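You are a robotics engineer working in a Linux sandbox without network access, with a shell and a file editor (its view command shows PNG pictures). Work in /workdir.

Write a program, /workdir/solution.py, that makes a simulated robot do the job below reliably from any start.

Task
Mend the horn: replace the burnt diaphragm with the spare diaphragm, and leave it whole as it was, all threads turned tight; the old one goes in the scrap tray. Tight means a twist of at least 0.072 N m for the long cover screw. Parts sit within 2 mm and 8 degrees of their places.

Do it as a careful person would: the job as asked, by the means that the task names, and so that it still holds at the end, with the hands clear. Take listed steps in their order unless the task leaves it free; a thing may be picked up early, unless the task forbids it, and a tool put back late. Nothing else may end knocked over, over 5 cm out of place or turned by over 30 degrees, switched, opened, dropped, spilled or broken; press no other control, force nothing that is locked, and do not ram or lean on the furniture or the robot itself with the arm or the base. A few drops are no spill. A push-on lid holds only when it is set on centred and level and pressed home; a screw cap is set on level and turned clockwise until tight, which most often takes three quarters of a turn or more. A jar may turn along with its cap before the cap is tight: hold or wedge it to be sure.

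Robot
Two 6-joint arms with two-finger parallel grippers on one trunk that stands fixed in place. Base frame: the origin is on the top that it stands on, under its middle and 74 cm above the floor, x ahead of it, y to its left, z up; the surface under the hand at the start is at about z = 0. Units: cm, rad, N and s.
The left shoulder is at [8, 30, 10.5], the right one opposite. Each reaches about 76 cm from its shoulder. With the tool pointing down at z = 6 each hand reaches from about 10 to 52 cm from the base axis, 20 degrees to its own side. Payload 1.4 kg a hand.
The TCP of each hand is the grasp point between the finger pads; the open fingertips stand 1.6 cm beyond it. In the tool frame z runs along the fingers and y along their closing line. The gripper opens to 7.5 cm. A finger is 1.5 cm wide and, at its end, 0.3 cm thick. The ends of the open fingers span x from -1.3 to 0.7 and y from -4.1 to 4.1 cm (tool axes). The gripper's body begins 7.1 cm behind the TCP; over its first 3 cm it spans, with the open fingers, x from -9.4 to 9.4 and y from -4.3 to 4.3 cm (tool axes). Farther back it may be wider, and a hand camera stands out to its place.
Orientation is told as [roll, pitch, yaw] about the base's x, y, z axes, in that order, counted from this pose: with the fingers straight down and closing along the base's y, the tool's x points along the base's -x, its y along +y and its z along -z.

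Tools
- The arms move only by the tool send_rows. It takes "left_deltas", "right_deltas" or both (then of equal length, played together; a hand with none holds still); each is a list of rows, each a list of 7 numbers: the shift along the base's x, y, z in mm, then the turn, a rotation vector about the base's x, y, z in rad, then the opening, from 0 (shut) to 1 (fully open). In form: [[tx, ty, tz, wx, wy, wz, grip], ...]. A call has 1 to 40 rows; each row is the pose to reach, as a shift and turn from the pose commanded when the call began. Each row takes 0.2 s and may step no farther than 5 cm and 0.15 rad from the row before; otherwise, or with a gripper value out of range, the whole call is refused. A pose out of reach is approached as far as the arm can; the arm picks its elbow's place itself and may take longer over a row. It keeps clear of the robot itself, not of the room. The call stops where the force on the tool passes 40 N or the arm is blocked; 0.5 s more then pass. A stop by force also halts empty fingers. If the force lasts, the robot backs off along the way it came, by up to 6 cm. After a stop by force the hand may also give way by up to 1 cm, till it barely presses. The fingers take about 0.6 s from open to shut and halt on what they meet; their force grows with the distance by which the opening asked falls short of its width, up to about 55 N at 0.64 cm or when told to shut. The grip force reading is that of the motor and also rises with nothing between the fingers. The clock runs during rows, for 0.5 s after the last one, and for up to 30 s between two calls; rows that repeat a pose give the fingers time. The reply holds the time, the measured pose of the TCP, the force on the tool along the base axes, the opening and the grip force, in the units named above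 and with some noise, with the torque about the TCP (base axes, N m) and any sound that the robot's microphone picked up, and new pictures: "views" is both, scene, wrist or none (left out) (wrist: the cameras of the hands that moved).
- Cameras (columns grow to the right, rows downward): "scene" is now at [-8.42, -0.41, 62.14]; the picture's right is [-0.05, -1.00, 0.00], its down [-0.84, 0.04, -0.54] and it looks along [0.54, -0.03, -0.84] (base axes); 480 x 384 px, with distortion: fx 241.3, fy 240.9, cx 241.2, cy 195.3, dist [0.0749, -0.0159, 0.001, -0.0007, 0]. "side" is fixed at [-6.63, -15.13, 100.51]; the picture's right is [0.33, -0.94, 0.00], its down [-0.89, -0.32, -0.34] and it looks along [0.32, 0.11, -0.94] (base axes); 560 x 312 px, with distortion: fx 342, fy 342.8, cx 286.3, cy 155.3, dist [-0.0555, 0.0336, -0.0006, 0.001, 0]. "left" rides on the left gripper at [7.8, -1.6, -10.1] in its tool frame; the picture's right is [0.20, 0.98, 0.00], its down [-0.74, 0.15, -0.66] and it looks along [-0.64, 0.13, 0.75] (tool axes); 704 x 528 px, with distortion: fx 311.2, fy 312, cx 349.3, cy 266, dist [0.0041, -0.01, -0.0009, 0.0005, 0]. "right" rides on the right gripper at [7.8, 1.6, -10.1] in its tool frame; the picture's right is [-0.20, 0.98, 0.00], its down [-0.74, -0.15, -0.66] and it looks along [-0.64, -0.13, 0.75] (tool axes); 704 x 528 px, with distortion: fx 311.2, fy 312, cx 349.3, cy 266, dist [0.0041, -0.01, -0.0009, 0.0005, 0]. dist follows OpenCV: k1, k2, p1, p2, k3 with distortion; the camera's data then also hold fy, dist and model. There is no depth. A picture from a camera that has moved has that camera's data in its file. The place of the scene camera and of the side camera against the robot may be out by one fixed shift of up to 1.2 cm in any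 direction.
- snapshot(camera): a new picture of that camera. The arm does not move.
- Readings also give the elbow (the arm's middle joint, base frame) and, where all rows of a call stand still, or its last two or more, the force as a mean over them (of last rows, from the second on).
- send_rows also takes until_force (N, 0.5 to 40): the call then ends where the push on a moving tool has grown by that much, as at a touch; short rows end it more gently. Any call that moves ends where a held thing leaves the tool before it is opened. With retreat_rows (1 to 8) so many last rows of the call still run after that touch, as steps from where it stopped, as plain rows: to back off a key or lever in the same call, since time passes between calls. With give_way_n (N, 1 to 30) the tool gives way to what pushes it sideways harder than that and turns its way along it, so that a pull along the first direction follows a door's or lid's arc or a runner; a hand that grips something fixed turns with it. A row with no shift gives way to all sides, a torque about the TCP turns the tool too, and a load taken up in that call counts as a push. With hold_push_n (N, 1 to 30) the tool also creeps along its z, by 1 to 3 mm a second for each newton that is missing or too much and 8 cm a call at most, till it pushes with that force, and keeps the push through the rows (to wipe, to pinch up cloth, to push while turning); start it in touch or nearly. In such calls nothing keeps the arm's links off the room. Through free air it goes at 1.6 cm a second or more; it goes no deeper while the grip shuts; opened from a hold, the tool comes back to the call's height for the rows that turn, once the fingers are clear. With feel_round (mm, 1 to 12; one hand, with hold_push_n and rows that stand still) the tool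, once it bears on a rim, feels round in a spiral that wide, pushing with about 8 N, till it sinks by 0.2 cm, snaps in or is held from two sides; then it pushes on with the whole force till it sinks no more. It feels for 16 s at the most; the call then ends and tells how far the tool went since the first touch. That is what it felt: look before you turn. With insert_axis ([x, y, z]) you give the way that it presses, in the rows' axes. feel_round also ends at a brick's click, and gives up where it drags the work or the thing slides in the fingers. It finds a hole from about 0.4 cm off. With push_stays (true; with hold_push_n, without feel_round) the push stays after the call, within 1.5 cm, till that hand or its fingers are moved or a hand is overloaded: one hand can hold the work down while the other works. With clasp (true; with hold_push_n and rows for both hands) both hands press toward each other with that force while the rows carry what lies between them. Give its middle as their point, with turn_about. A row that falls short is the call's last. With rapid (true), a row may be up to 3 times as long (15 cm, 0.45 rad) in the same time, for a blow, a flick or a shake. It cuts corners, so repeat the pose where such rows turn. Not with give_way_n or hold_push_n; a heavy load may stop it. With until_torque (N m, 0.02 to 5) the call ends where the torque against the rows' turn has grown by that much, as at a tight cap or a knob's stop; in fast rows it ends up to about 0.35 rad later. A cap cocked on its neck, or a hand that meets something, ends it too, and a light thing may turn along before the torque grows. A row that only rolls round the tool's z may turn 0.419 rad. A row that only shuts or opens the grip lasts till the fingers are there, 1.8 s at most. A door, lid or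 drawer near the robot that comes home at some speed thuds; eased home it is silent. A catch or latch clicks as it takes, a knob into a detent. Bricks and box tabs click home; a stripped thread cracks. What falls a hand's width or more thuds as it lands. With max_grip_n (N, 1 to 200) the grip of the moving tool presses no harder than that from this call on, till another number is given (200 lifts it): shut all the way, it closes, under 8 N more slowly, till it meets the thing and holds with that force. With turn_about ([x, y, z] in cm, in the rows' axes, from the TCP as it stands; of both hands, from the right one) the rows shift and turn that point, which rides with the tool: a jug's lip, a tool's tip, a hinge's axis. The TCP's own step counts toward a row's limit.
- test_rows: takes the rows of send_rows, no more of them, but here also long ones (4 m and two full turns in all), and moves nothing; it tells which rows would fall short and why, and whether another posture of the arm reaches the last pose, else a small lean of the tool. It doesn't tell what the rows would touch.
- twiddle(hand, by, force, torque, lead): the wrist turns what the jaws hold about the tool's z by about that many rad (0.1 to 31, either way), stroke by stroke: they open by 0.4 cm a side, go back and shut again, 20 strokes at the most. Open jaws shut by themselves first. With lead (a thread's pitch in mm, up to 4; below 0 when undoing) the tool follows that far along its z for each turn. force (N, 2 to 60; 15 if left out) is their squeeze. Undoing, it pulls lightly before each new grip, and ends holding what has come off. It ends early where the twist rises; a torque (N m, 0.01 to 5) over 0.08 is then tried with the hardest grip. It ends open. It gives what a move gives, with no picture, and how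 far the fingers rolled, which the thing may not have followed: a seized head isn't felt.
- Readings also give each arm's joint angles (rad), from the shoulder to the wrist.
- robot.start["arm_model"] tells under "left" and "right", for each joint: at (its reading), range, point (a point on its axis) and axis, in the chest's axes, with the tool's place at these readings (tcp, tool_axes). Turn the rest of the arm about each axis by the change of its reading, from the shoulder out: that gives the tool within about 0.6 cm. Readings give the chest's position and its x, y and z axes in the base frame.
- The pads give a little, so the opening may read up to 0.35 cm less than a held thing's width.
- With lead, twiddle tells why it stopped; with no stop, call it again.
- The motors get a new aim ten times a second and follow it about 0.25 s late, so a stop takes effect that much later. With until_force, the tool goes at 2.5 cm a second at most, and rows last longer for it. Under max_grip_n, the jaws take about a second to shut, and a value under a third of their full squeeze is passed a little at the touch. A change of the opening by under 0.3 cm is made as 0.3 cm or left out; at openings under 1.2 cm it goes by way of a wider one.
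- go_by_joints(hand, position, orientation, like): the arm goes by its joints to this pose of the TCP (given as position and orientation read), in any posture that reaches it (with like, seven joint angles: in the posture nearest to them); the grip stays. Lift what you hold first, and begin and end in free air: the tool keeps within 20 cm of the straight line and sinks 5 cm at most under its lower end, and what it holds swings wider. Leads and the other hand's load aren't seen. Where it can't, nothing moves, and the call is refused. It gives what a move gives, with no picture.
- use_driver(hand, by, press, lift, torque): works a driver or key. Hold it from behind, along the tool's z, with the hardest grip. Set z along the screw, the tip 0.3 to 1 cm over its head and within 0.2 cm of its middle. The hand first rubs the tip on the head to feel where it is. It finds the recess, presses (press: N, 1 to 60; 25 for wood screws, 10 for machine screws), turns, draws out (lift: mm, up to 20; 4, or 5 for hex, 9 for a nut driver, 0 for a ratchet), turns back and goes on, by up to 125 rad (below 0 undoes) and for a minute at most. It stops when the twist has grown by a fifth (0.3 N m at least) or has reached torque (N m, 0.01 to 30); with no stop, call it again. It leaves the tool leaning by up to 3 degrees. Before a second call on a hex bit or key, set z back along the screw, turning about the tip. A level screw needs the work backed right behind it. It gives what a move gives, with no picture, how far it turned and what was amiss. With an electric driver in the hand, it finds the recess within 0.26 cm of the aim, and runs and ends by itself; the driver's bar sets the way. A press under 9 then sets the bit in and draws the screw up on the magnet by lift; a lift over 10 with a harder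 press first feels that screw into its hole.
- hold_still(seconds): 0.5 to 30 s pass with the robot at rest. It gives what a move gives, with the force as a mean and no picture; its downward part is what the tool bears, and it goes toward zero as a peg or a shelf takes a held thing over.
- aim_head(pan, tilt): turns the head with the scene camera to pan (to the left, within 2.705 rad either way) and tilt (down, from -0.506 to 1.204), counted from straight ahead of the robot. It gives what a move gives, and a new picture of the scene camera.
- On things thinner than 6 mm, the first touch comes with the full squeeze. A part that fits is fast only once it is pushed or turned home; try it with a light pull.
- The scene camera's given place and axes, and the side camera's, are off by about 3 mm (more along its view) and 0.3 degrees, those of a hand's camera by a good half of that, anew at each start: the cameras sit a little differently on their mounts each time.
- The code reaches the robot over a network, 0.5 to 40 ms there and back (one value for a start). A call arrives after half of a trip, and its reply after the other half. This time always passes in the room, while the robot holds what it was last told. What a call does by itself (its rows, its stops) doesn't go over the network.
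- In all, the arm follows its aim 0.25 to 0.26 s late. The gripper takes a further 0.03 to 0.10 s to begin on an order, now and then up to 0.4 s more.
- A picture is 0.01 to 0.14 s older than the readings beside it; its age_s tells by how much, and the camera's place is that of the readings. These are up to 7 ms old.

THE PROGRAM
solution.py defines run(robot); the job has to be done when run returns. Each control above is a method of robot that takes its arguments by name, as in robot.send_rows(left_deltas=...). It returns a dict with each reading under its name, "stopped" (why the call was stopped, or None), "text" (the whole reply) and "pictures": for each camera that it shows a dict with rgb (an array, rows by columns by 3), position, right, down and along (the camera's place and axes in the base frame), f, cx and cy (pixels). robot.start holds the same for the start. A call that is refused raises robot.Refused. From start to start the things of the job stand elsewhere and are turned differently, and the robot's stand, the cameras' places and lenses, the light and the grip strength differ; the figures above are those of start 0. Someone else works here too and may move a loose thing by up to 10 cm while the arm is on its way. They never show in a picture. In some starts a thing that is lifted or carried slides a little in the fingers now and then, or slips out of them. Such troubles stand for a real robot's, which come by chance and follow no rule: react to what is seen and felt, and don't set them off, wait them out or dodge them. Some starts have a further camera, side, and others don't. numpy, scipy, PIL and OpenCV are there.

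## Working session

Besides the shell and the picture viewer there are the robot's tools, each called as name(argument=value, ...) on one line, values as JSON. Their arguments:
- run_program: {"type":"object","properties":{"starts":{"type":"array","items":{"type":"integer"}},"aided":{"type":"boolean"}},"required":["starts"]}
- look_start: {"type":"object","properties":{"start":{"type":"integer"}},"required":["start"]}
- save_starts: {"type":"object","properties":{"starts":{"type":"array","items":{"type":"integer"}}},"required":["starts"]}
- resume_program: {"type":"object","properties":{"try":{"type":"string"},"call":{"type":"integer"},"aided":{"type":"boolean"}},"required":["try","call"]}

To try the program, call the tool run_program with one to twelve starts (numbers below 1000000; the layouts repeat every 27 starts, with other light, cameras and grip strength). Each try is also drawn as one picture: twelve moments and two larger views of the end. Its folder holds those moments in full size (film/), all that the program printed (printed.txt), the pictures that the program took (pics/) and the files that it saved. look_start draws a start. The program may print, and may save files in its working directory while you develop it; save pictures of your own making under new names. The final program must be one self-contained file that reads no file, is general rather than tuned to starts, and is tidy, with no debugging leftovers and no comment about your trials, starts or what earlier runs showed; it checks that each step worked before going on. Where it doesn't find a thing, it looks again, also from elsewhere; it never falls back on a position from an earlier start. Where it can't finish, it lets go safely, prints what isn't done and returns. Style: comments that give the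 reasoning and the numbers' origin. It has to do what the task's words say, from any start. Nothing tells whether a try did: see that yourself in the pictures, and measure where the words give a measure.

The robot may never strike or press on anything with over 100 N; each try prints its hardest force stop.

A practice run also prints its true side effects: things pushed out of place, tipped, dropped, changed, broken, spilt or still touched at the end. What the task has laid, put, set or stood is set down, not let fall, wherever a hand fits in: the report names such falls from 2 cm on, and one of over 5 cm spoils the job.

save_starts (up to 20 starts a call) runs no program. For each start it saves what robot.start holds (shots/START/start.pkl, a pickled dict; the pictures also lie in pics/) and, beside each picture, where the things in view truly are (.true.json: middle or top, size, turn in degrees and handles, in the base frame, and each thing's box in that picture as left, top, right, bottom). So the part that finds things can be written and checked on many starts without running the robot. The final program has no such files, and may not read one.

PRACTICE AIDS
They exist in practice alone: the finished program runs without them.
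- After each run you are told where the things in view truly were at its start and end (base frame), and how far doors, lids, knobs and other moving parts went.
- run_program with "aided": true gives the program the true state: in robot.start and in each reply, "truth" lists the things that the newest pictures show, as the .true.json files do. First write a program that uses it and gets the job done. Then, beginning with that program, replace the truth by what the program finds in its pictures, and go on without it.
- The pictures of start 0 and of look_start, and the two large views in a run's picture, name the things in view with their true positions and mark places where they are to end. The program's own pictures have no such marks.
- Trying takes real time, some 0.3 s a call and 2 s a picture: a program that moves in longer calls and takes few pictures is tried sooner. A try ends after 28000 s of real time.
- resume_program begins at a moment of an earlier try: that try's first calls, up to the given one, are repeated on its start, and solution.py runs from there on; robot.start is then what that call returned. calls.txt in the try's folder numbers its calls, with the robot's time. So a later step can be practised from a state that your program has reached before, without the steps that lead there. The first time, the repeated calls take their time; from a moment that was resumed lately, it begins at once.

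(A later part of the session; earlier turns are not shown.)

```bash
cd /workdir; ls; ls src dev; wc -l src/*; cat src/a_head.py src/b_vision.py
```

```text
dev
pics
runs
shots
solution.py
src
src_old
start0
v
dev:
__pycache__
base.py
build.py
cal0.pkl
cam.py
dry.py
dryall.sh
e1.py
e2.py
e3.py
e4.py
ed.py
ex.py
exj.py
fing.py
finger0.pkl
fit.py
harness.py
kin.py
lg.sh
lib.py
mk.sh
mont.py
sh.py
steps.py
t1.py
t10.py
t11.py
t12.py
t13.py
t14.py
t15.py
t16.py
t17.py
t18.py
t19.py
t2.py
t20.py
t21.py
t22.py
t23.py
t24.py
t25.py
t3.py
t30.py
t31.py
t32.py
t33.py
t34.py
t35.py
t36.py
t37.py
t4.py
t5.py
t6.py
t7.py
t8.py
t9.py

src:
a_head.py
b_vision.py
c_arm.py
d_models.py
e_bench.py
f_parts.py
g_job.py
h_run.py
   74 src/a_head.py
  482 src/b_vision.py
  421 src/c_arm.py
   63 src/d_models.py
  260 src/e_bench.py
  251 src/f_parts.py
  283 src/g_job.py
   11 src/h_run.py
 1845 total
import collections
import contextlib
import itertools

import cv2
import numpy as np
from scipy.spatial.distance import cdist


# ---------------------------------------------------------------- geometry
# Poses are 4 x 4 matrices; lengths are in cm and angles in rad throughout.

UP = np.array([0., 0., 1.])


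def rot(w):
    return cv2.Rodrigues(np.array(w, float))[0]


def rotvec(R):
    sine = np.array([R[2, 1] - R[1, 2], R[0, 2] - R[2, 0], R[1, 0] - R[0, 1]]) / 2
    size = np.linalg.norm(sine)
    angle = np.arctan2(size, (np.trace(R) - 1) / 2)
    return sine * angle / max(size, 1e-12) if angle < 3 else cv2.Rodrigues(np.array(R))[0].ravel()


def frame(R=np.eye(3), p=(0, 0, 0)):
    T = np.eye(4)
    T[:3, :3], T[:3, 3] = R, p
    return T


def shift(x=0., y=0., z=0.):
    return frame(p=(x, y, z))


def upright(p, yaw=0.):
    return frame(rot(yaw * UP), p)


def inv(T):
    return frame(T[:3, :3].T, -T[:3, :3].T @ T[:3, 3])


def apply(T, points):
    return np.asarray(points, float) @ T[:3, :3].T + T[:3, 3]


def nudge(T, d):
    """T shifted by d[:3] and turned by d[3:], both in its own axes."""
    return T @ frame(rot(d[3:]), d[:3])


def gap(A, B):
    """The nudge that takes A to B."""
    D = inv(A) @ B
    return np.r_[D[:3, 3], rotvec(D[:3, :3])]


def blend(A, B, share):
    return nudge(A, share * gap(A, B))


def yaw_of(T):
    return np.arctan2(T[1, 0], T[0, 0])


def wrap(angle):
    return (angle + np.pi) % (2 * np.pi) - np.pi


def hand_pose(p, heading, tilt):
    """TCP at p, closing line level, fingers leaning by tilt from straight down toward heading."""
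    return frame(rot(heading * UP) @ rot([0, -tilt, 0]) @ np.diag([-1., 1., -1.]), p)


# ---------------------------------------------------------------- pictures

class View:
    """One picture with its lens. Colours are kept as (brightness, blueness, redness)."""

    def __init__(self, picture):
        self.focal = np.array([picture['f'], picture.get('fy', picture['f'])])
        self.centre = np.array([picture['cx'], picture['cy']])
        self.dist = np.array(picture.get('dist', np.zeros(5)), float)
        u, _, vt = np.linalg.svd(np.array([picture[k] for k in ('right', 'down', 'along')], float).T)
        self.pose = frame(u @ vt, picture['position'])
        # Most of the brighter pixels are table; scaling them to its colour evens out light and cast.
        pixels = picture['rgb'][::4, ::4].reshape(-1, 3)
        bright = pixels[np.argsort(pixels.sum(1))[len(pixels) * 6 // 10:len(pixels) * 9 // 10]]
        self.rgb = (picture['rgb'] * ([170, 163, 135] / np.median(bright, axis=0))).astype(np.float32)
        r, g, b = np.moveaxis(self.rgb, 2, 0)
        self.colour = cv2.GaussianBlur(np.dstack([.3 * r + .5 * g + .2 * b, b - (r + g) / 2, r - g]), (0, 0), .7)
        self.light = cv2.blur(self.colour[..., 0], (9, 9))
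        self.hidden = np.zeros(r.shape, bool)
        self.gauged = []        # the arms whose pose this picture has confirmed so far

    def pixel(self, points):
        """Pixels of points in the camera's axes (OpenCV's lens model)."""
        a, b = np.moveaxis(points[..., :2] / np.maximum(points[..., 2:], .1), -1, 0)
        k1, k2, p1, p2, k3 = self.dist
        r2 = np.minimum(a * a + b * b, 3.)
        k = 1 + r2 * (k1 + r2 * (k2 + r2 * k3))
        return np.stack([a * k + 2 * p1 * a * b + p2 * (r2 + 2 * a * a),
                         b * k + p1 * (r2 + 2 * b * b) + 2 * p2 * a * b], -1) * self.focal + self.centre

    def ray(self, pixels):
        pixels = np.asarray(pixels, float)
        ray = np.concatenate([(pixels - self.centre) / self.focal, np.ones_like(pixels[..., :1])], -1)
        for _ in range(6):
            ray[..., :2] += (pixels - self.pixel(ray)) / self.focal
        return ray

    def shows(self, pixels, border=4):
        rows, columns = self.hidden.shape
        u, v = np.round(pixels).astype(int).T
        inside = (u >= border) & (v >= border) & (u < columns - border) & (v < rows - border)
        return inside & ~self.hidden[v.clip(0, rows - 1), u.clip(0, columns - 1)]

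    def sample(self, pixels):
        pixels = pixels.astype(np.float32)
        return cv2.remap(self.colour, pixels[..., 0], pixels[..., 1], cv2.INTER_LINEAR,
                         borderMode=cv2.BORDER_REPLICATE)


# Mean and spread of each material's (brightness, blueness, redness), read off the pictures.
MATERIALS = {
    'table': ((150, -30, 6), (40, 11, 4)), 'black': ((30, -2, 0), (12, 5, 4)),
    'steel': ((115, -15, 3), (40, 22, 6)), 'chrome': ((120, -8, 0), (60, 12, 6)),
    'bright': ((145, -20, 3), (35, 12, 6)), 'gold': ((95, -45, 10), (50, 20, 10)),
    'blue': ((62, 46, -20), (22, 14, 9)), 'red': ((85, -50, 100), (30, 20, 25)),
    'wood': ((115, -56, 28), (30, 12, 6)), 'yellow': ((130, -125, 40), (30, 25, 15)),
    'green': ((65, -15, -46), (22, 12, 14)), 'pink': ((155, -26, 50), (35, 12, 12))}
MEAN, SPREAD = np.array(list(MATERIALS.values()), float).transpose(1, 0, 2)
BLACK, STEEL, SHINY, BLUE = (list(MATERIALS).index(name) for name in ('black', 'steel', 'bright', 'blue'))
COLOURED = [BLACK, *range(BLUE, len(MATERIALS))]


def labels(view):
    """The material that each pixel looks most like. Shade changes the brightness but hardly the hue."""
    hue, hues = (colour[..., 1:] / (colour[..., :1] + 15) * [1, 1.5] for colour in (view.colour, MEAN))
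    label = ((hue[:, :, None] - hues) ** 2).sum(3).argmin(2)
    plain = label < BLUE
    label[plain] = np.where(view.colour[plain, 0] < 100, BLACK, 0)
    return label


def line_points(a, b, step):
    """Points along a line, each with the line's direction: rows of six."""
    length = np.linalg.norm(b - a)
    shares = np.linspace(0, 1, int(length / step) + 3)[1:-1, None]
    return np.c_[a + shares * (b - a), 0 * shares + (b - a) / length]


def grazing(eye, centre, radius):
    """The two directions from a circle's centre to where lines from eye touch it."""
    away = eye - centre
    swing = np.arccos(min(1, radius / np.linalg.norm(away)))
    return [np.array([np.cos(a), np.sin(a)]) for a in np.arctan2(away[1], away[0]) + np.array([swing, -swing])]


def slab(eye, rays, low, high):
    a, b = (low - eye) / rays, (high - eye) / rays
    return np.minimum(a, b), np.maximum(a, b)


class Box:
    """A box between x, y and z limits whose edges are rounded by fillet.

    Outline points lie step apart and keep trim away from the corners; with step 0 it only hides things.
    """

    def __init__(self, material, x, y, z, fillet=0., trim=0., step=.3):
        self.material = list(MATERIALS).index(material)
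        limits = np.array([(-e, e) if np.isscalar(e) else e for e in (x, y, z)], float)
        self.middle, self.core = limits.mean(1), np.ptp(limits, axis=1) / 2 - fillet
        self.fillet, self.trim, self.step = fillet, trim, step
        self.faces = np.eye(3)
        if fillet:
            slants = [[np.cos(a), np.sin(a), 0] for a in np.pi / 8 * np.array([1, 2, 3, 5, 6, 7])]
            self.faces = np.vstack([self.faces] + [np.roll(slants, k, axis=1) for k in range(3)])

    def hit(self, eye, rays):
        """How far along each ray it is met; inf where it is missed."""
        half = abs(self.faces) @ self.core + self.fillet
        enter, leave = slab(self.faces @ (eye - self.middle), rays @ self.faces.T, -half, half)
        enter, leave = enter.max(1), leave.min(1)
        return np.where((enter < leave) & (enter > 0), enter, np.inf)

    def outline(self, eye):
        parts = [np.zeros((0, 6))]
        for k, signs in itertools.product(range(3 if self.step else 0), itertools.product((1, -1), repeat=2)):
            others = [(k + 1) % 3, (k + 2) % 3]
            corner = self.core[others] * signs
            outs = grazing((eye - self.middle)[others], corner, self.fillet) if self.fillet else [np.zeros(2)]
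            for out in outs:
                if (out * signs >= 0).all() and self.core[k] > self.trim:
                    a, b = [np.roll([end * (self.core[k] - self.trim), *(corner + self.fillet * out)], k)
                            for end in (-1, 1)]
                    parts.append(line_points(self.middle + a, self.middle + b, self.step))
        return np.vstack(parts)

    def distance(self, points):
        beyond = abs(points - self.middle) - self.core
        return np.linalg.norm(np.maximum(beyond, 0), axis=1) + np.minimum(beyond.max(1), 0) - self.fillet

    def corners(self):
        return self.middle + (self.core + self.fillet) * list(itertools.product((1, -1), repeat=3))


class Drum:
    """An upright cylinder, or with a bore a tube.

    edges names those that show as sharp lines: top, bottom, sides, inner top (i), inner bottom (j).
    """

    def __init__(self, material, radius, z, at=(0, 0), bore=0., edges='tbs', step=.3):
        self.material = list(MATERIALS).index(material)
        self.radius, self.z, self.at = radius, z, np.array(at, float)
        self.bore, self.edges, self.step = bore, edges, step

    def hit(self, eye, rays):
        def within(radius):
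            o, d = eye[:2] - self.at, rays[:, :2]
            a, b = (d * d).sum(1), d @ o
            root = b * b - a * (o @ o - radius ** 2)
            half = np.sqrt(np.maximum(root, 0))
            return np.where(root > 0, (-b - half) / a, np.inf), np.where(root > 0, (half - b) / a, -np.inf)

        (a, b), (c, d) = slab(eye[2], rays[:, 2], *self.z), within(self.radius)
        enter, leave = np.maximum(a, c), np.minimum(b, d)
        if self.bore:
            a, b = within(self.bore)
            enter = np.where((enter > a) & (enter < b), b, enter)
        return np.where((enter < leave) & (enter > 0), enter, np.inf)

    def outline(self, eye):
        parts, (low, high) = [np.zeros((0, 6))], self.z
        for name, radius, z in (('t', self.radius, high), ('b', self.radius, low),
                                ('i', self.bore, high), ('j', self.bore, low)):
            if name in self.edges:
                a = np.linspace(0, 2 * np.pi, max(16, int(2 * np.pi * radius / self.step)), endpoint=False)
                c, s = np.cos(a), np.sin(a)
                parts.append(np.c_[self.at + radius * np.c_[c, s], 0 * a + z, -s, c, 0 * a])
        for out in grazing(eye[:2], self.at, self.radius) if 's' in self.edges else []:
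            foot = self.at + self.radius * out
            parts.append(line_points(np.r_[foot, low], np.r_[foot, high], self.step))
        return np.vstack(parts)

    def distance(self, points):
        beyond = np.c_[np.linalg.norm(points[:, :2] - self.at, axis=1) - self.radius,
                       np.maximum(self.z[0] - points[:, 2], points[:, 2] - self.z[1])]
        return np.linalg.norm(np.maximum(beyond, 0), axis=1) + np.minimum(beyond.max(1), 0)

    def corners(self):
        angles = np.linspace(0, 2 * np.pi, 8 if self.radius > 1 else 3, endpoint=False)
        return np.array([[*self.at + self.radius * np.array([np.cos(a), np.sin(a)]), z] for a in angles for z in self.z])


class Rod(Drum):
    """A thin shiny drum. It mirrors the room, so it is found by its width and not by its colour."""

    def __init__(self, radius, z):
        super().__init__('chrome', radius, z, edges='')


def cast(scene, rays):
    """Depth and material of the first solid on each ray; scene lists (solids, their pose in the camera)."""
    depth, material = np.full(len(rays), np.inf), np.zeros(len(rays), int)
    for solids, T in scene:
        eye, turned = inv(T)[:3, 3], rays @ T[:3, :3] + 1e-9
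        for solid in solids:
            reach = solid.hit(eye, turned)
            material[reach < depth] = solid.material
            depth = np.minimum(depth, reach)
    return depth, material


class Edges:
    """The points of a model's outline that are in sight and have a change of colour across them."""

    def __init__(self, view, solids, T, others=()):
        rows = np.vstack([s.outline(inv(T)[:3, 3]) for s in solids])
        seen = apply(T, rows[:, :3])
        rows = rows[(seen[:, 2] > 2) & view.shows(view.pixel(seen))]
        seen = apply(T, rows[:, :3])
        pixels = view.pixel(seen)
        along = view.pixel(apply(T, rows[:, :3] + .01 * rows[:, 3:])) - pixels
        normals = np.c_[-along[:, 1], along[:, 0]] / (np.linalg.norm(along, axis=1, keepdims=True) + 1e-9)
        # Rays 0.4 and 2 px to either side tell whether the edge is hidden, and what lies beside it.
        rays, across = seen / seen[:, 2:], np.c_[normals / view.focal, np.zeros(len(rows))]
        depth, material = cast([(solids, T), *others], np.vstack([rays + k * across for k in (.4, -.4, 2, -2)]))
        depth, material = depth.reshape(4, -1)[:2], material.reshape(4, -1)
        keep = (depth.max(0) > seen[:, 2] - .15) & (depth.min(0) > seen[:, 2] - .6)
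        keep &= (material[0] == material[2]) & (material[1] == material[3])
        # The steel plate mirrors what stands on it, so no edge shows at the foot of that.
        keep &= ~((material[:2] == STEEL).any(0) & (rows[:, 2] < .3))
        shiny = keep & np.isin(material[:2], (SHINY, BLUE)).any(0)
        step = MEAN[material[0]] - MEAN[material[1]]
        weights = step / (SPREAD[material[0]] ** 2 + SPREAD[material[1]] ** 2)
        contrast = (weights * step).sum(1)
        keep = keep & (contrast > 2) | shiny
        self.points, self.pixels, self.normals = rows[keep, :3], pixels[keep], normals[keep]
        # The expected step scores 1; in shade, where all steps are smaller, they count for more.
        expected = (MEAN[material[0], 0] + MEAN[material[1], 0])[keep] / 2
        light = view.light[tuple(np.round(self.pixels).astype(int).T[::-1])]
        self.weights = weights[keep] * (np.clip((expected + 25) / (light + 25), .8, 1.7) / (contrast[keep] + 1e-9))[:, None]
        # Bright metal may be lighter or darker than what is beside it: a step either way will do.
        self.shiny = shiny[keep]
        self.weights[self.shiny] = np.outer(5 / (light[self.shiny] + 25), [1, .5, 0])


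def match(view, pixels, normals, weights, reach, either=False):
    """For each point the nearby picture edge along its normal, and how much it is trusted (0 to 1)."""
    offsets = np.arange(-reach, reach + .01, .5)
    across, along = normals[:, None], np.c_[normals[:, 1], -normals[:, 0]][:, None]
    at = pixels[:, None] + offsets[:, None] * across
    step = sum(view.sample(at + k * along + 1.2 * across) - view.sample(at + k * along - 1.2 * across)
               for k in (-1.5, 0, 1.5)) / 3
    step *= weights[:, None]
    strength = np.where(np.reshape(either, (-1, 1)), np.linalg.norm(step, axis=2), step.sum(2))
    before, here, after = strength[:, :-2], strength[:, 1:-1], strength[:, 2:]
    score = np.where((here >= before) & (here > after),
                     np.minimum(here, .6) * (1 - .5 * (offsets[1:-1] / reach) ** 2), -1)
    best = np.arange(len(pixels)), score.argmax(1)
    bend = np.minimum(before[best] - 2 * here[best] + after[best], -1e-6)
    offset = offsets[1:-1][best[1]] + .25 * (before[best] - after[best]) / bend
    trust = np.where(score[best] > 0, np.clip((here[best] - .1) / .3, 0, 1), 0)
    return pixels + np.where(trust > 0, offset, 0)[:, None] * normals, trust


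def match_rod(view, rod, T, others, reach):
    """Points on a rod's axis, their normals and places in the picture, and how much these are trusted."""
    points = np.outer(np.arange(*rod.z, .2)[1:], UP)
    seen = apply(T, points)
    pixels = view.pixel(seen)
    along = (pixels[-1] - pixels[0]) / np.linalg.norm(pixels[-1] - pixels[0])
    normal = np.array([-along[1], along[0]])
    half = np.linalg.norm(view.pixel(seen + rod.radius * np.cross(T[:3, 2], seen) /
                                     np.linalg.norm(np.cross(T[:3, 2], seen), axis=1, keepdims=True)) - pixels, axis=1)
    offsets, across = np.arange(-reach, reach + .01, .25), np.arange(-reach - 12, reach + 12, .5)
    at = pixels[:, None] + across[:, None] * normal
    change = sum(view.sample(at + k * along + .5 * normal) - view.sample(at + k * along - .5 * normal)
                 for k in (-2, 0, 2)) / 3
    # The rod is a band in which the colour keeps changing, with calm on both sides; blur widens it by 1.5 px.
    busy = 1 - np.exp(-((change * [1, 1.5, 2]) ** 2).sum(2) / 4 ** 2)
    beyond = abs(across - offsets[:, None]) - half[:, None, None] - 1.5
    score = (busy[:, None] * -np.sin(np.pi * np.clip(beyond / 4, -1, 1))).sum(2)
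    free = view.shows(pixels - 5 * normal) & view.shows(pixels + 5 * normal)
    free &= cast(others, seen / seen[:, 2:])[0] > seen[:, 2]
    score = cv2.blur(score * free[:, None], (1, 11))
    trust = np.clip(score.max(1) / 3, 0, 1) * free
    return points, np.tile(normal, (len(points), 1)), pixels + offsets[score.argmax(1), None] * normal, trust


def best_shift(view, edges, reach):
    """The shift in the picture, of up to reach pixels, at which the whole outline fits best."""
    smooth = cv2.GaussianBlur(view.colour, (0, 0), 1.8)
    slopes = [cv2.Sobel(smooth, -1, dx, 1 - dx) * .6 * ~view.hidden[..., None] for dx in (1, 0)]
    gx, gy = [np.pad(g, ((reach, reach), (reach, reach), (0, 0))) for g in slopes]
    some = slice(None, None, max(1, len(edges.pixels) // 200))
    score = 0
    for (u, v), (nx, ny), w, either in zip(np.round(edges.pixels[some]).astype(int), edges.normals[some],
                                           edges.weights[some], edges.shiny[some]):
        window = np.s_[v:v + 2 * reach + 1:2, u:u + 2 * reach + 1:2]
        step = (gx[window] * nx + gy[window] * ny) * w
        score = score + np.clip(np.linalg.norm(step, axis=2) if either else step.sum(2), -.15, .45)
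    row, column = np.unravel_index(score.argmax(), score.shape)
    return np.array([2. * column - reach, 2. * row - reach])


def pixel_slopes(view, T, points, normals):
    """How far each point moves along its normal in the picture for each of the six nudges of T."""
    seen = apply(T, points)
    base = view.pixel(seen)
    g = np.stack([((view.pixel(seen + 1e-3 * axis) - base) * normals).sum(1) * 1e3 for axis in T[:3, :3].T], 1)
    return base, np.c_[g, np.cross(points, g)]


class Fit:
    """The pose of a model in the camera that puts its outline on the picture's edges.

    guess and doubt (its covariance) are what is known beforehand. share is the part of the outline
    that ends within a pixel of an edge, count the number of such points.
    """
    # Neighbouring points err alike, so each counts as a measurement good to 0.8 px only.
    NOISE = .8

    def __init__(self, view, solids, guess, doubt, others=(), start=None):
        self.pose, self.prior, self.doubt = guess if start is None else start, doubt, doubt
        self.share, self.count, self.needed = 0., 0, .45
        known = np.linalg.inv(doubt)
        edges = Edges(view, solids, self.pose, others)
        if len(edges.points) < 12:
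            return
        _, J = pixel_slopes(view, self.pose, edges.points, edges.normals)
        unsure = 3 * np.sqrt(((J @ doubt) * J).sum(1).max())
        # In the wrong place up to 0.4 of an outline meets edges by chance, and more if it may roam.
        self.needed = np.interp(unsure, (10, 30), (.45, .56))
        if unsure > 9 and start is None:
            wanted = edges.normals @ best_shift(view, edges, int(min(unsure, 70)))
            self.pose = nudge(guess, np.linalg.solve(J.T @ J / 50 + known, J.T @ wanted / 50))
        for reach in (9, 7, 5, 4, 3, 2.5, 2.5)[0 if unsure > 5 else 2:]:
            edges = Edges(view, solids, self.pose, others)
            if len(edges.points) < 12:
                return
            found = [(edges.points, edges.normals, *match(view, edges.pixels, edges.normals, edges.weights, reach, edges.shiny))]
            found += [match_rod(view, solid, self.pose, others, reach) for solid in solids if isinstance(solid, Rod)]
            points, normals, aims, trust = (np.concatenate(part) for part in zip(*found))
            for _ in range(3):
                pixels, J = pixel_slopes(view, self.pose, points, normals)
                miss = ((aims - pixels) * normals).sum(1)
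                weight = trust / (1 + (4 * miss / reach) ** 2) ** 2 / (self.NOISE * reach / 2.5) ** 2
                info = J.T @ (J * weight[:, None]) + known
                self.pose = nudge(self.pose, np.linalg.solve(
                    info, J.T @ (weight * miss) + known @ gap(self.pose, guess)))
        self.good, self.points = (trust > .3) & (abs(miss) < 1), points
        self.doubt, self.count = np.linalg.inv(info), int(self.good.sum())
        self.share = self.good[:len(edges.points)].mean()

    def sound(self):
        return self.share > self.needed and self.count >= 18


def tab_turn(view, solids, T, others):
    """By how much a diaphragm fitted at T is turned wrong; 0 unless its tabs clearly fit better elsewhere.

    Its round outline fits at any turn, and a fit may lay one side of a tab on the other side.
    """
    turns, scores = np.radians(np.arange(-30, 31, 1.5)), []
    for turn in turns:
        edges = Edges(view, solids, T @ upright(0 * UP, turn), others)
        tabs = np.linalg.norm(edges.points[:, :2], axis=1) > 2.85
        if tabs.sum() < 3:
            scores.append(0)
            continue
        aims, trust = match(view, edges.pixels[tabs], edges.normals[tabs], edges.weights[tabs], 2, edges.shiny[tabs])
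        scores.append(trust @ np.exp(-((aims - edges.pixels[tabs]) ** 2).sum(1) / 1.5) / (tabs.sum() + 10))
    here = np.max(scores, where=abs(turns) < .06, initial=.25)
    return turns[np.argmax(scores)] if max(scores) > 1.3 * here else 0


# The two fingers as a hand camera sees them: corners in the right tool's axes, y counted from the
# finger's inner face (measured from the pictures). The left hand is the mirror image.
FINGER_OUTLINES = (
    np.array([[-4.93, -.22, -3.15], [-.7, -.01, 1.66], [.49, -.06, 1.87], [.64, -.28, 1.74],
              [.65, -.75, -1.02], [.57, -2.36, -4.7], [.42, -2.49, -6.74]]),
    np.array([[.58, 2.5, -6.1], [.61, 2.5, -5.22], [.63, .74, -1.02], [.63, .26, 1.78],
              [.39, .02, 2.05], [-1.08, -.04, 1.14], [-6.37, .3, -4.77]]))


def finger_outlines(mirror, width):
    return [(outline + [0, side * width / 2, 0]) * [1, mirror, 1] for side, outline in zip((-1, 1), FINGER_OUTLINES)]


def hide_gripper(view, mount, mirror, width):
    """Mark the part of a hand camera's picture that the gripper itself covers."""
    w = width / 2
    first, second = finger_outlines(mirror, width)
    slide = np.array([[.5, -2.5 - w, -6.7], [.6, 3.7 - w, -6.2], [-2, 3.7 - w, -6.2], [.6, 3.7 - w, -7.6],
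                      [.5, -2.5 - w, -7.2]]) * [1, mirror, 1]
    root = np.array([[.6, 2.5 + w, -6.1], [-6, 3.2 + w, -5.5], [-8, 3.2 + w, -7.2], [-8, w, -7.2],
                     [.6, w, -6.1]]) * [1, mirror, 1]
    body = np.array([[x, y, z] for x, z in ((.7, -7.4), (-8, -7), (2, -12)) for y in (4.4, -4.4)])
    mask = np.zeros(view.hidden.shape, np.uint8)
    for corners in (first, second, slide, body, np.vstack([first[[0, 5, 6]], slide[:1]]),
                    np.vstack([second[[0, 6]], root])):
        pixels = view.pixel(apply(inv(mount), corners)).round().astype(np.int32)
        cv2.fillPoly(mask, [pixels if corners is first or corners is second else cv2.convexHull(pixels)], 1)
    mask[470:, 150:560] = 1
    view.hidden = cv2.dilate(mask, cv2.getStructuringElement(cv2.MORPH_ELLIPSE, (11, 11))) > 0


def fit_mount(view, given, mirror, width):
    """Where the camera really sits in the tool's axes: a millimetre or two from the given place."""
    points, directions = [], []
    for outline in finger_outlines(mirror, width):
        for a, b in zip(outline, outline[1:]):
            length = np.linalg.norm(b - a)
            for share in np.linspace(0, 1, max(2, int(length / .15)) + 2)[1:-1]:
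                if (a + share * (b - a))[0] > -3:
                    points.append(apply(inv(given), a + share * (b - a)))
                    directions.append(given[:3, :3].T @ (b - a) / length)
    points, directions = np.array(points), np.array(directions)
    T, known = np.eye(4), np.diag(np.r_[[.2] * 3, [.004] * 3] ** -2)
    for reach in (10, 8, 6, 4, 3, 2.5, 2.5):
        pixels = view.pixel(apply(T, points))
        along = view.pixel(apply(T, points + .01 * directions)) - pixels
        normals = mirror * np.c_[-along[:, 1], along[:, 0]] / np.linalg.norm(along, axis=1, keepdims=True)
        aims, trust = match(view, pixels, normals, np.tile([1 / 90, 0, 0], (len(points), 1)), reach)
        for _ in range(3):
            pixels, J = pixel_slopes(view, T, points, normals)
            miss = ((aims - pixels) * normals).sum(1)
            weight = trust / (1 + (4 * miss / reach) ** 2) ** 2 / (reach / 2.5) ** 2
            T = nudge(T, np.linalg.solve(J.T @ (J * weight[:, None]) + known,
                                         J.T @ (weight * miss) + known @ gap(T, np.eye(4))))
    return given @ inv(T)


def patches(view, label, colour, height, areas):
    """The places, at that height, of the patches of that colour and size."""
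    mask = (label == list(MATERIALS).index(colour)) & ~view.hidden
    _, _, stats, centres = cv2.connectedComponentsWithStats(mask.astype(np.uint8))
    rays = view.ray(centres[1:]) @ view.pose[:3, :3].T
    depths = (height - view.pose[2, 3]) / np.minimum(rays[:, 2], -1e-3)
    sizes = stats[1:, cv2.CC_STAT_AREA] * depths ** 2 / view.focal.prod()
    return (view.pose[:3, 3] + rays * depths[:, None])[(depths > 0) & (sizes > areas[0]) & (sizes < areas[1])]


def dark_rings(view, gleaming):
    """Poses, the likeliest first, at which the table shows a diaphragm's dark ring and its red tab.

    The picture is redrawn as a map at the height of the ring's top. The ring has to be darker than
    what is round most of it and, if gleaming, than its middle.
    """
    step = .35
    grid = np.moveaxis(np.mgrid[0:62:step, -62:62:step, 1:2][..., 0], 0, -1)
    seen = apply(inv(view.pose), grid)
    pixels = view.pixel(seen)
    shown = view.shows(pixels.reshape(-1, 2)).reshape(grid.shape[:2]) & (seen[..., 2] > 2)
    light, _, red = np.moveaxis(view.sample(pixels), 2, 0)

    def around(values, radius, count):
        return np.array([np.roll(values, np.round(-radius / step * np.array([np.cos(a), np.sin(a)])).astype(int), (0, 1))
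                         for a in np.linspace(0, 2 * np.pi, count, endpoint=False)])

    shade = np.where(shown, np.log(light + 20), np.nan)
    ring = around(shade, 2.3, 12)
    score = np.quantile(np.nan_to_num(around(shade, 3.9, 12) - ring), .4, axis=0)
    if gleaming:
        score = np.minimum(score, np.median(np.nan_to_num(around(shade, .5, 4).max(0) - ring), axis=0))
    score = cv2.blur(score, (3, 3))
    peaks = np.argwhere((score > .15) & (score == cv2.dilate(score, np.ones((15, 15)))))
    redness = np.max([around(shown * red / (light + 20), radius, 36) for radius in (2.7, 3.1, 3.5)], axis=0)
    return [upright(grid[i, j] - UP, np.radians(90 + 10 * redness[:, i, j].argmax()))
            for i, j in sorted(peaks, key=lambda peak: -score[tuple(peak)])]


def agreement(view, label, scene):
    """How much of the solids in scene has their colours in the picture, each colour counting alike."""
    corners = view.pixel(np.vstack([apply(T, solid.corners()) for solids, T in scene for solid in solids]))
    pixels = np.stack(np.meshgrid(*np.linspace(corners.min(0), corners.max(0), 40).T), -1).reshape(-1, 2)
    pixels = pixels[view.shows(pixels)]
    material = cast(scene, view.ray(pixels))[1]
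    found = label[tuple(pixels.round().astype(int).T[::-1])]
    shares = [np.mean(found[material == k] == k) for k in COLOURED if (material == k).sum() > 5]
    return np.mean(shares) if shares else 1.


def hide_spheres(view, spheres):
    """Mark the part of the picture that these spheres (base axes) cover, with 1 cm to spare."""
    mask, seen = np.zeros(view.hidden.shape, np.uint8), apply(inv(view.pose), spheres[:, :3])
    for point, pixel, radius in zip(seen, view.pixel(seen), spheres[:, 3] + 1):
        if point[2] > max(radius, .6 * np.linalg.norm(point[:2])):
            cv2.circle(mask, pixel.round().astype(int), int(view.focal[0] * radius / point[2]), 1, -1)
    view.hidden |= mask > 0
```

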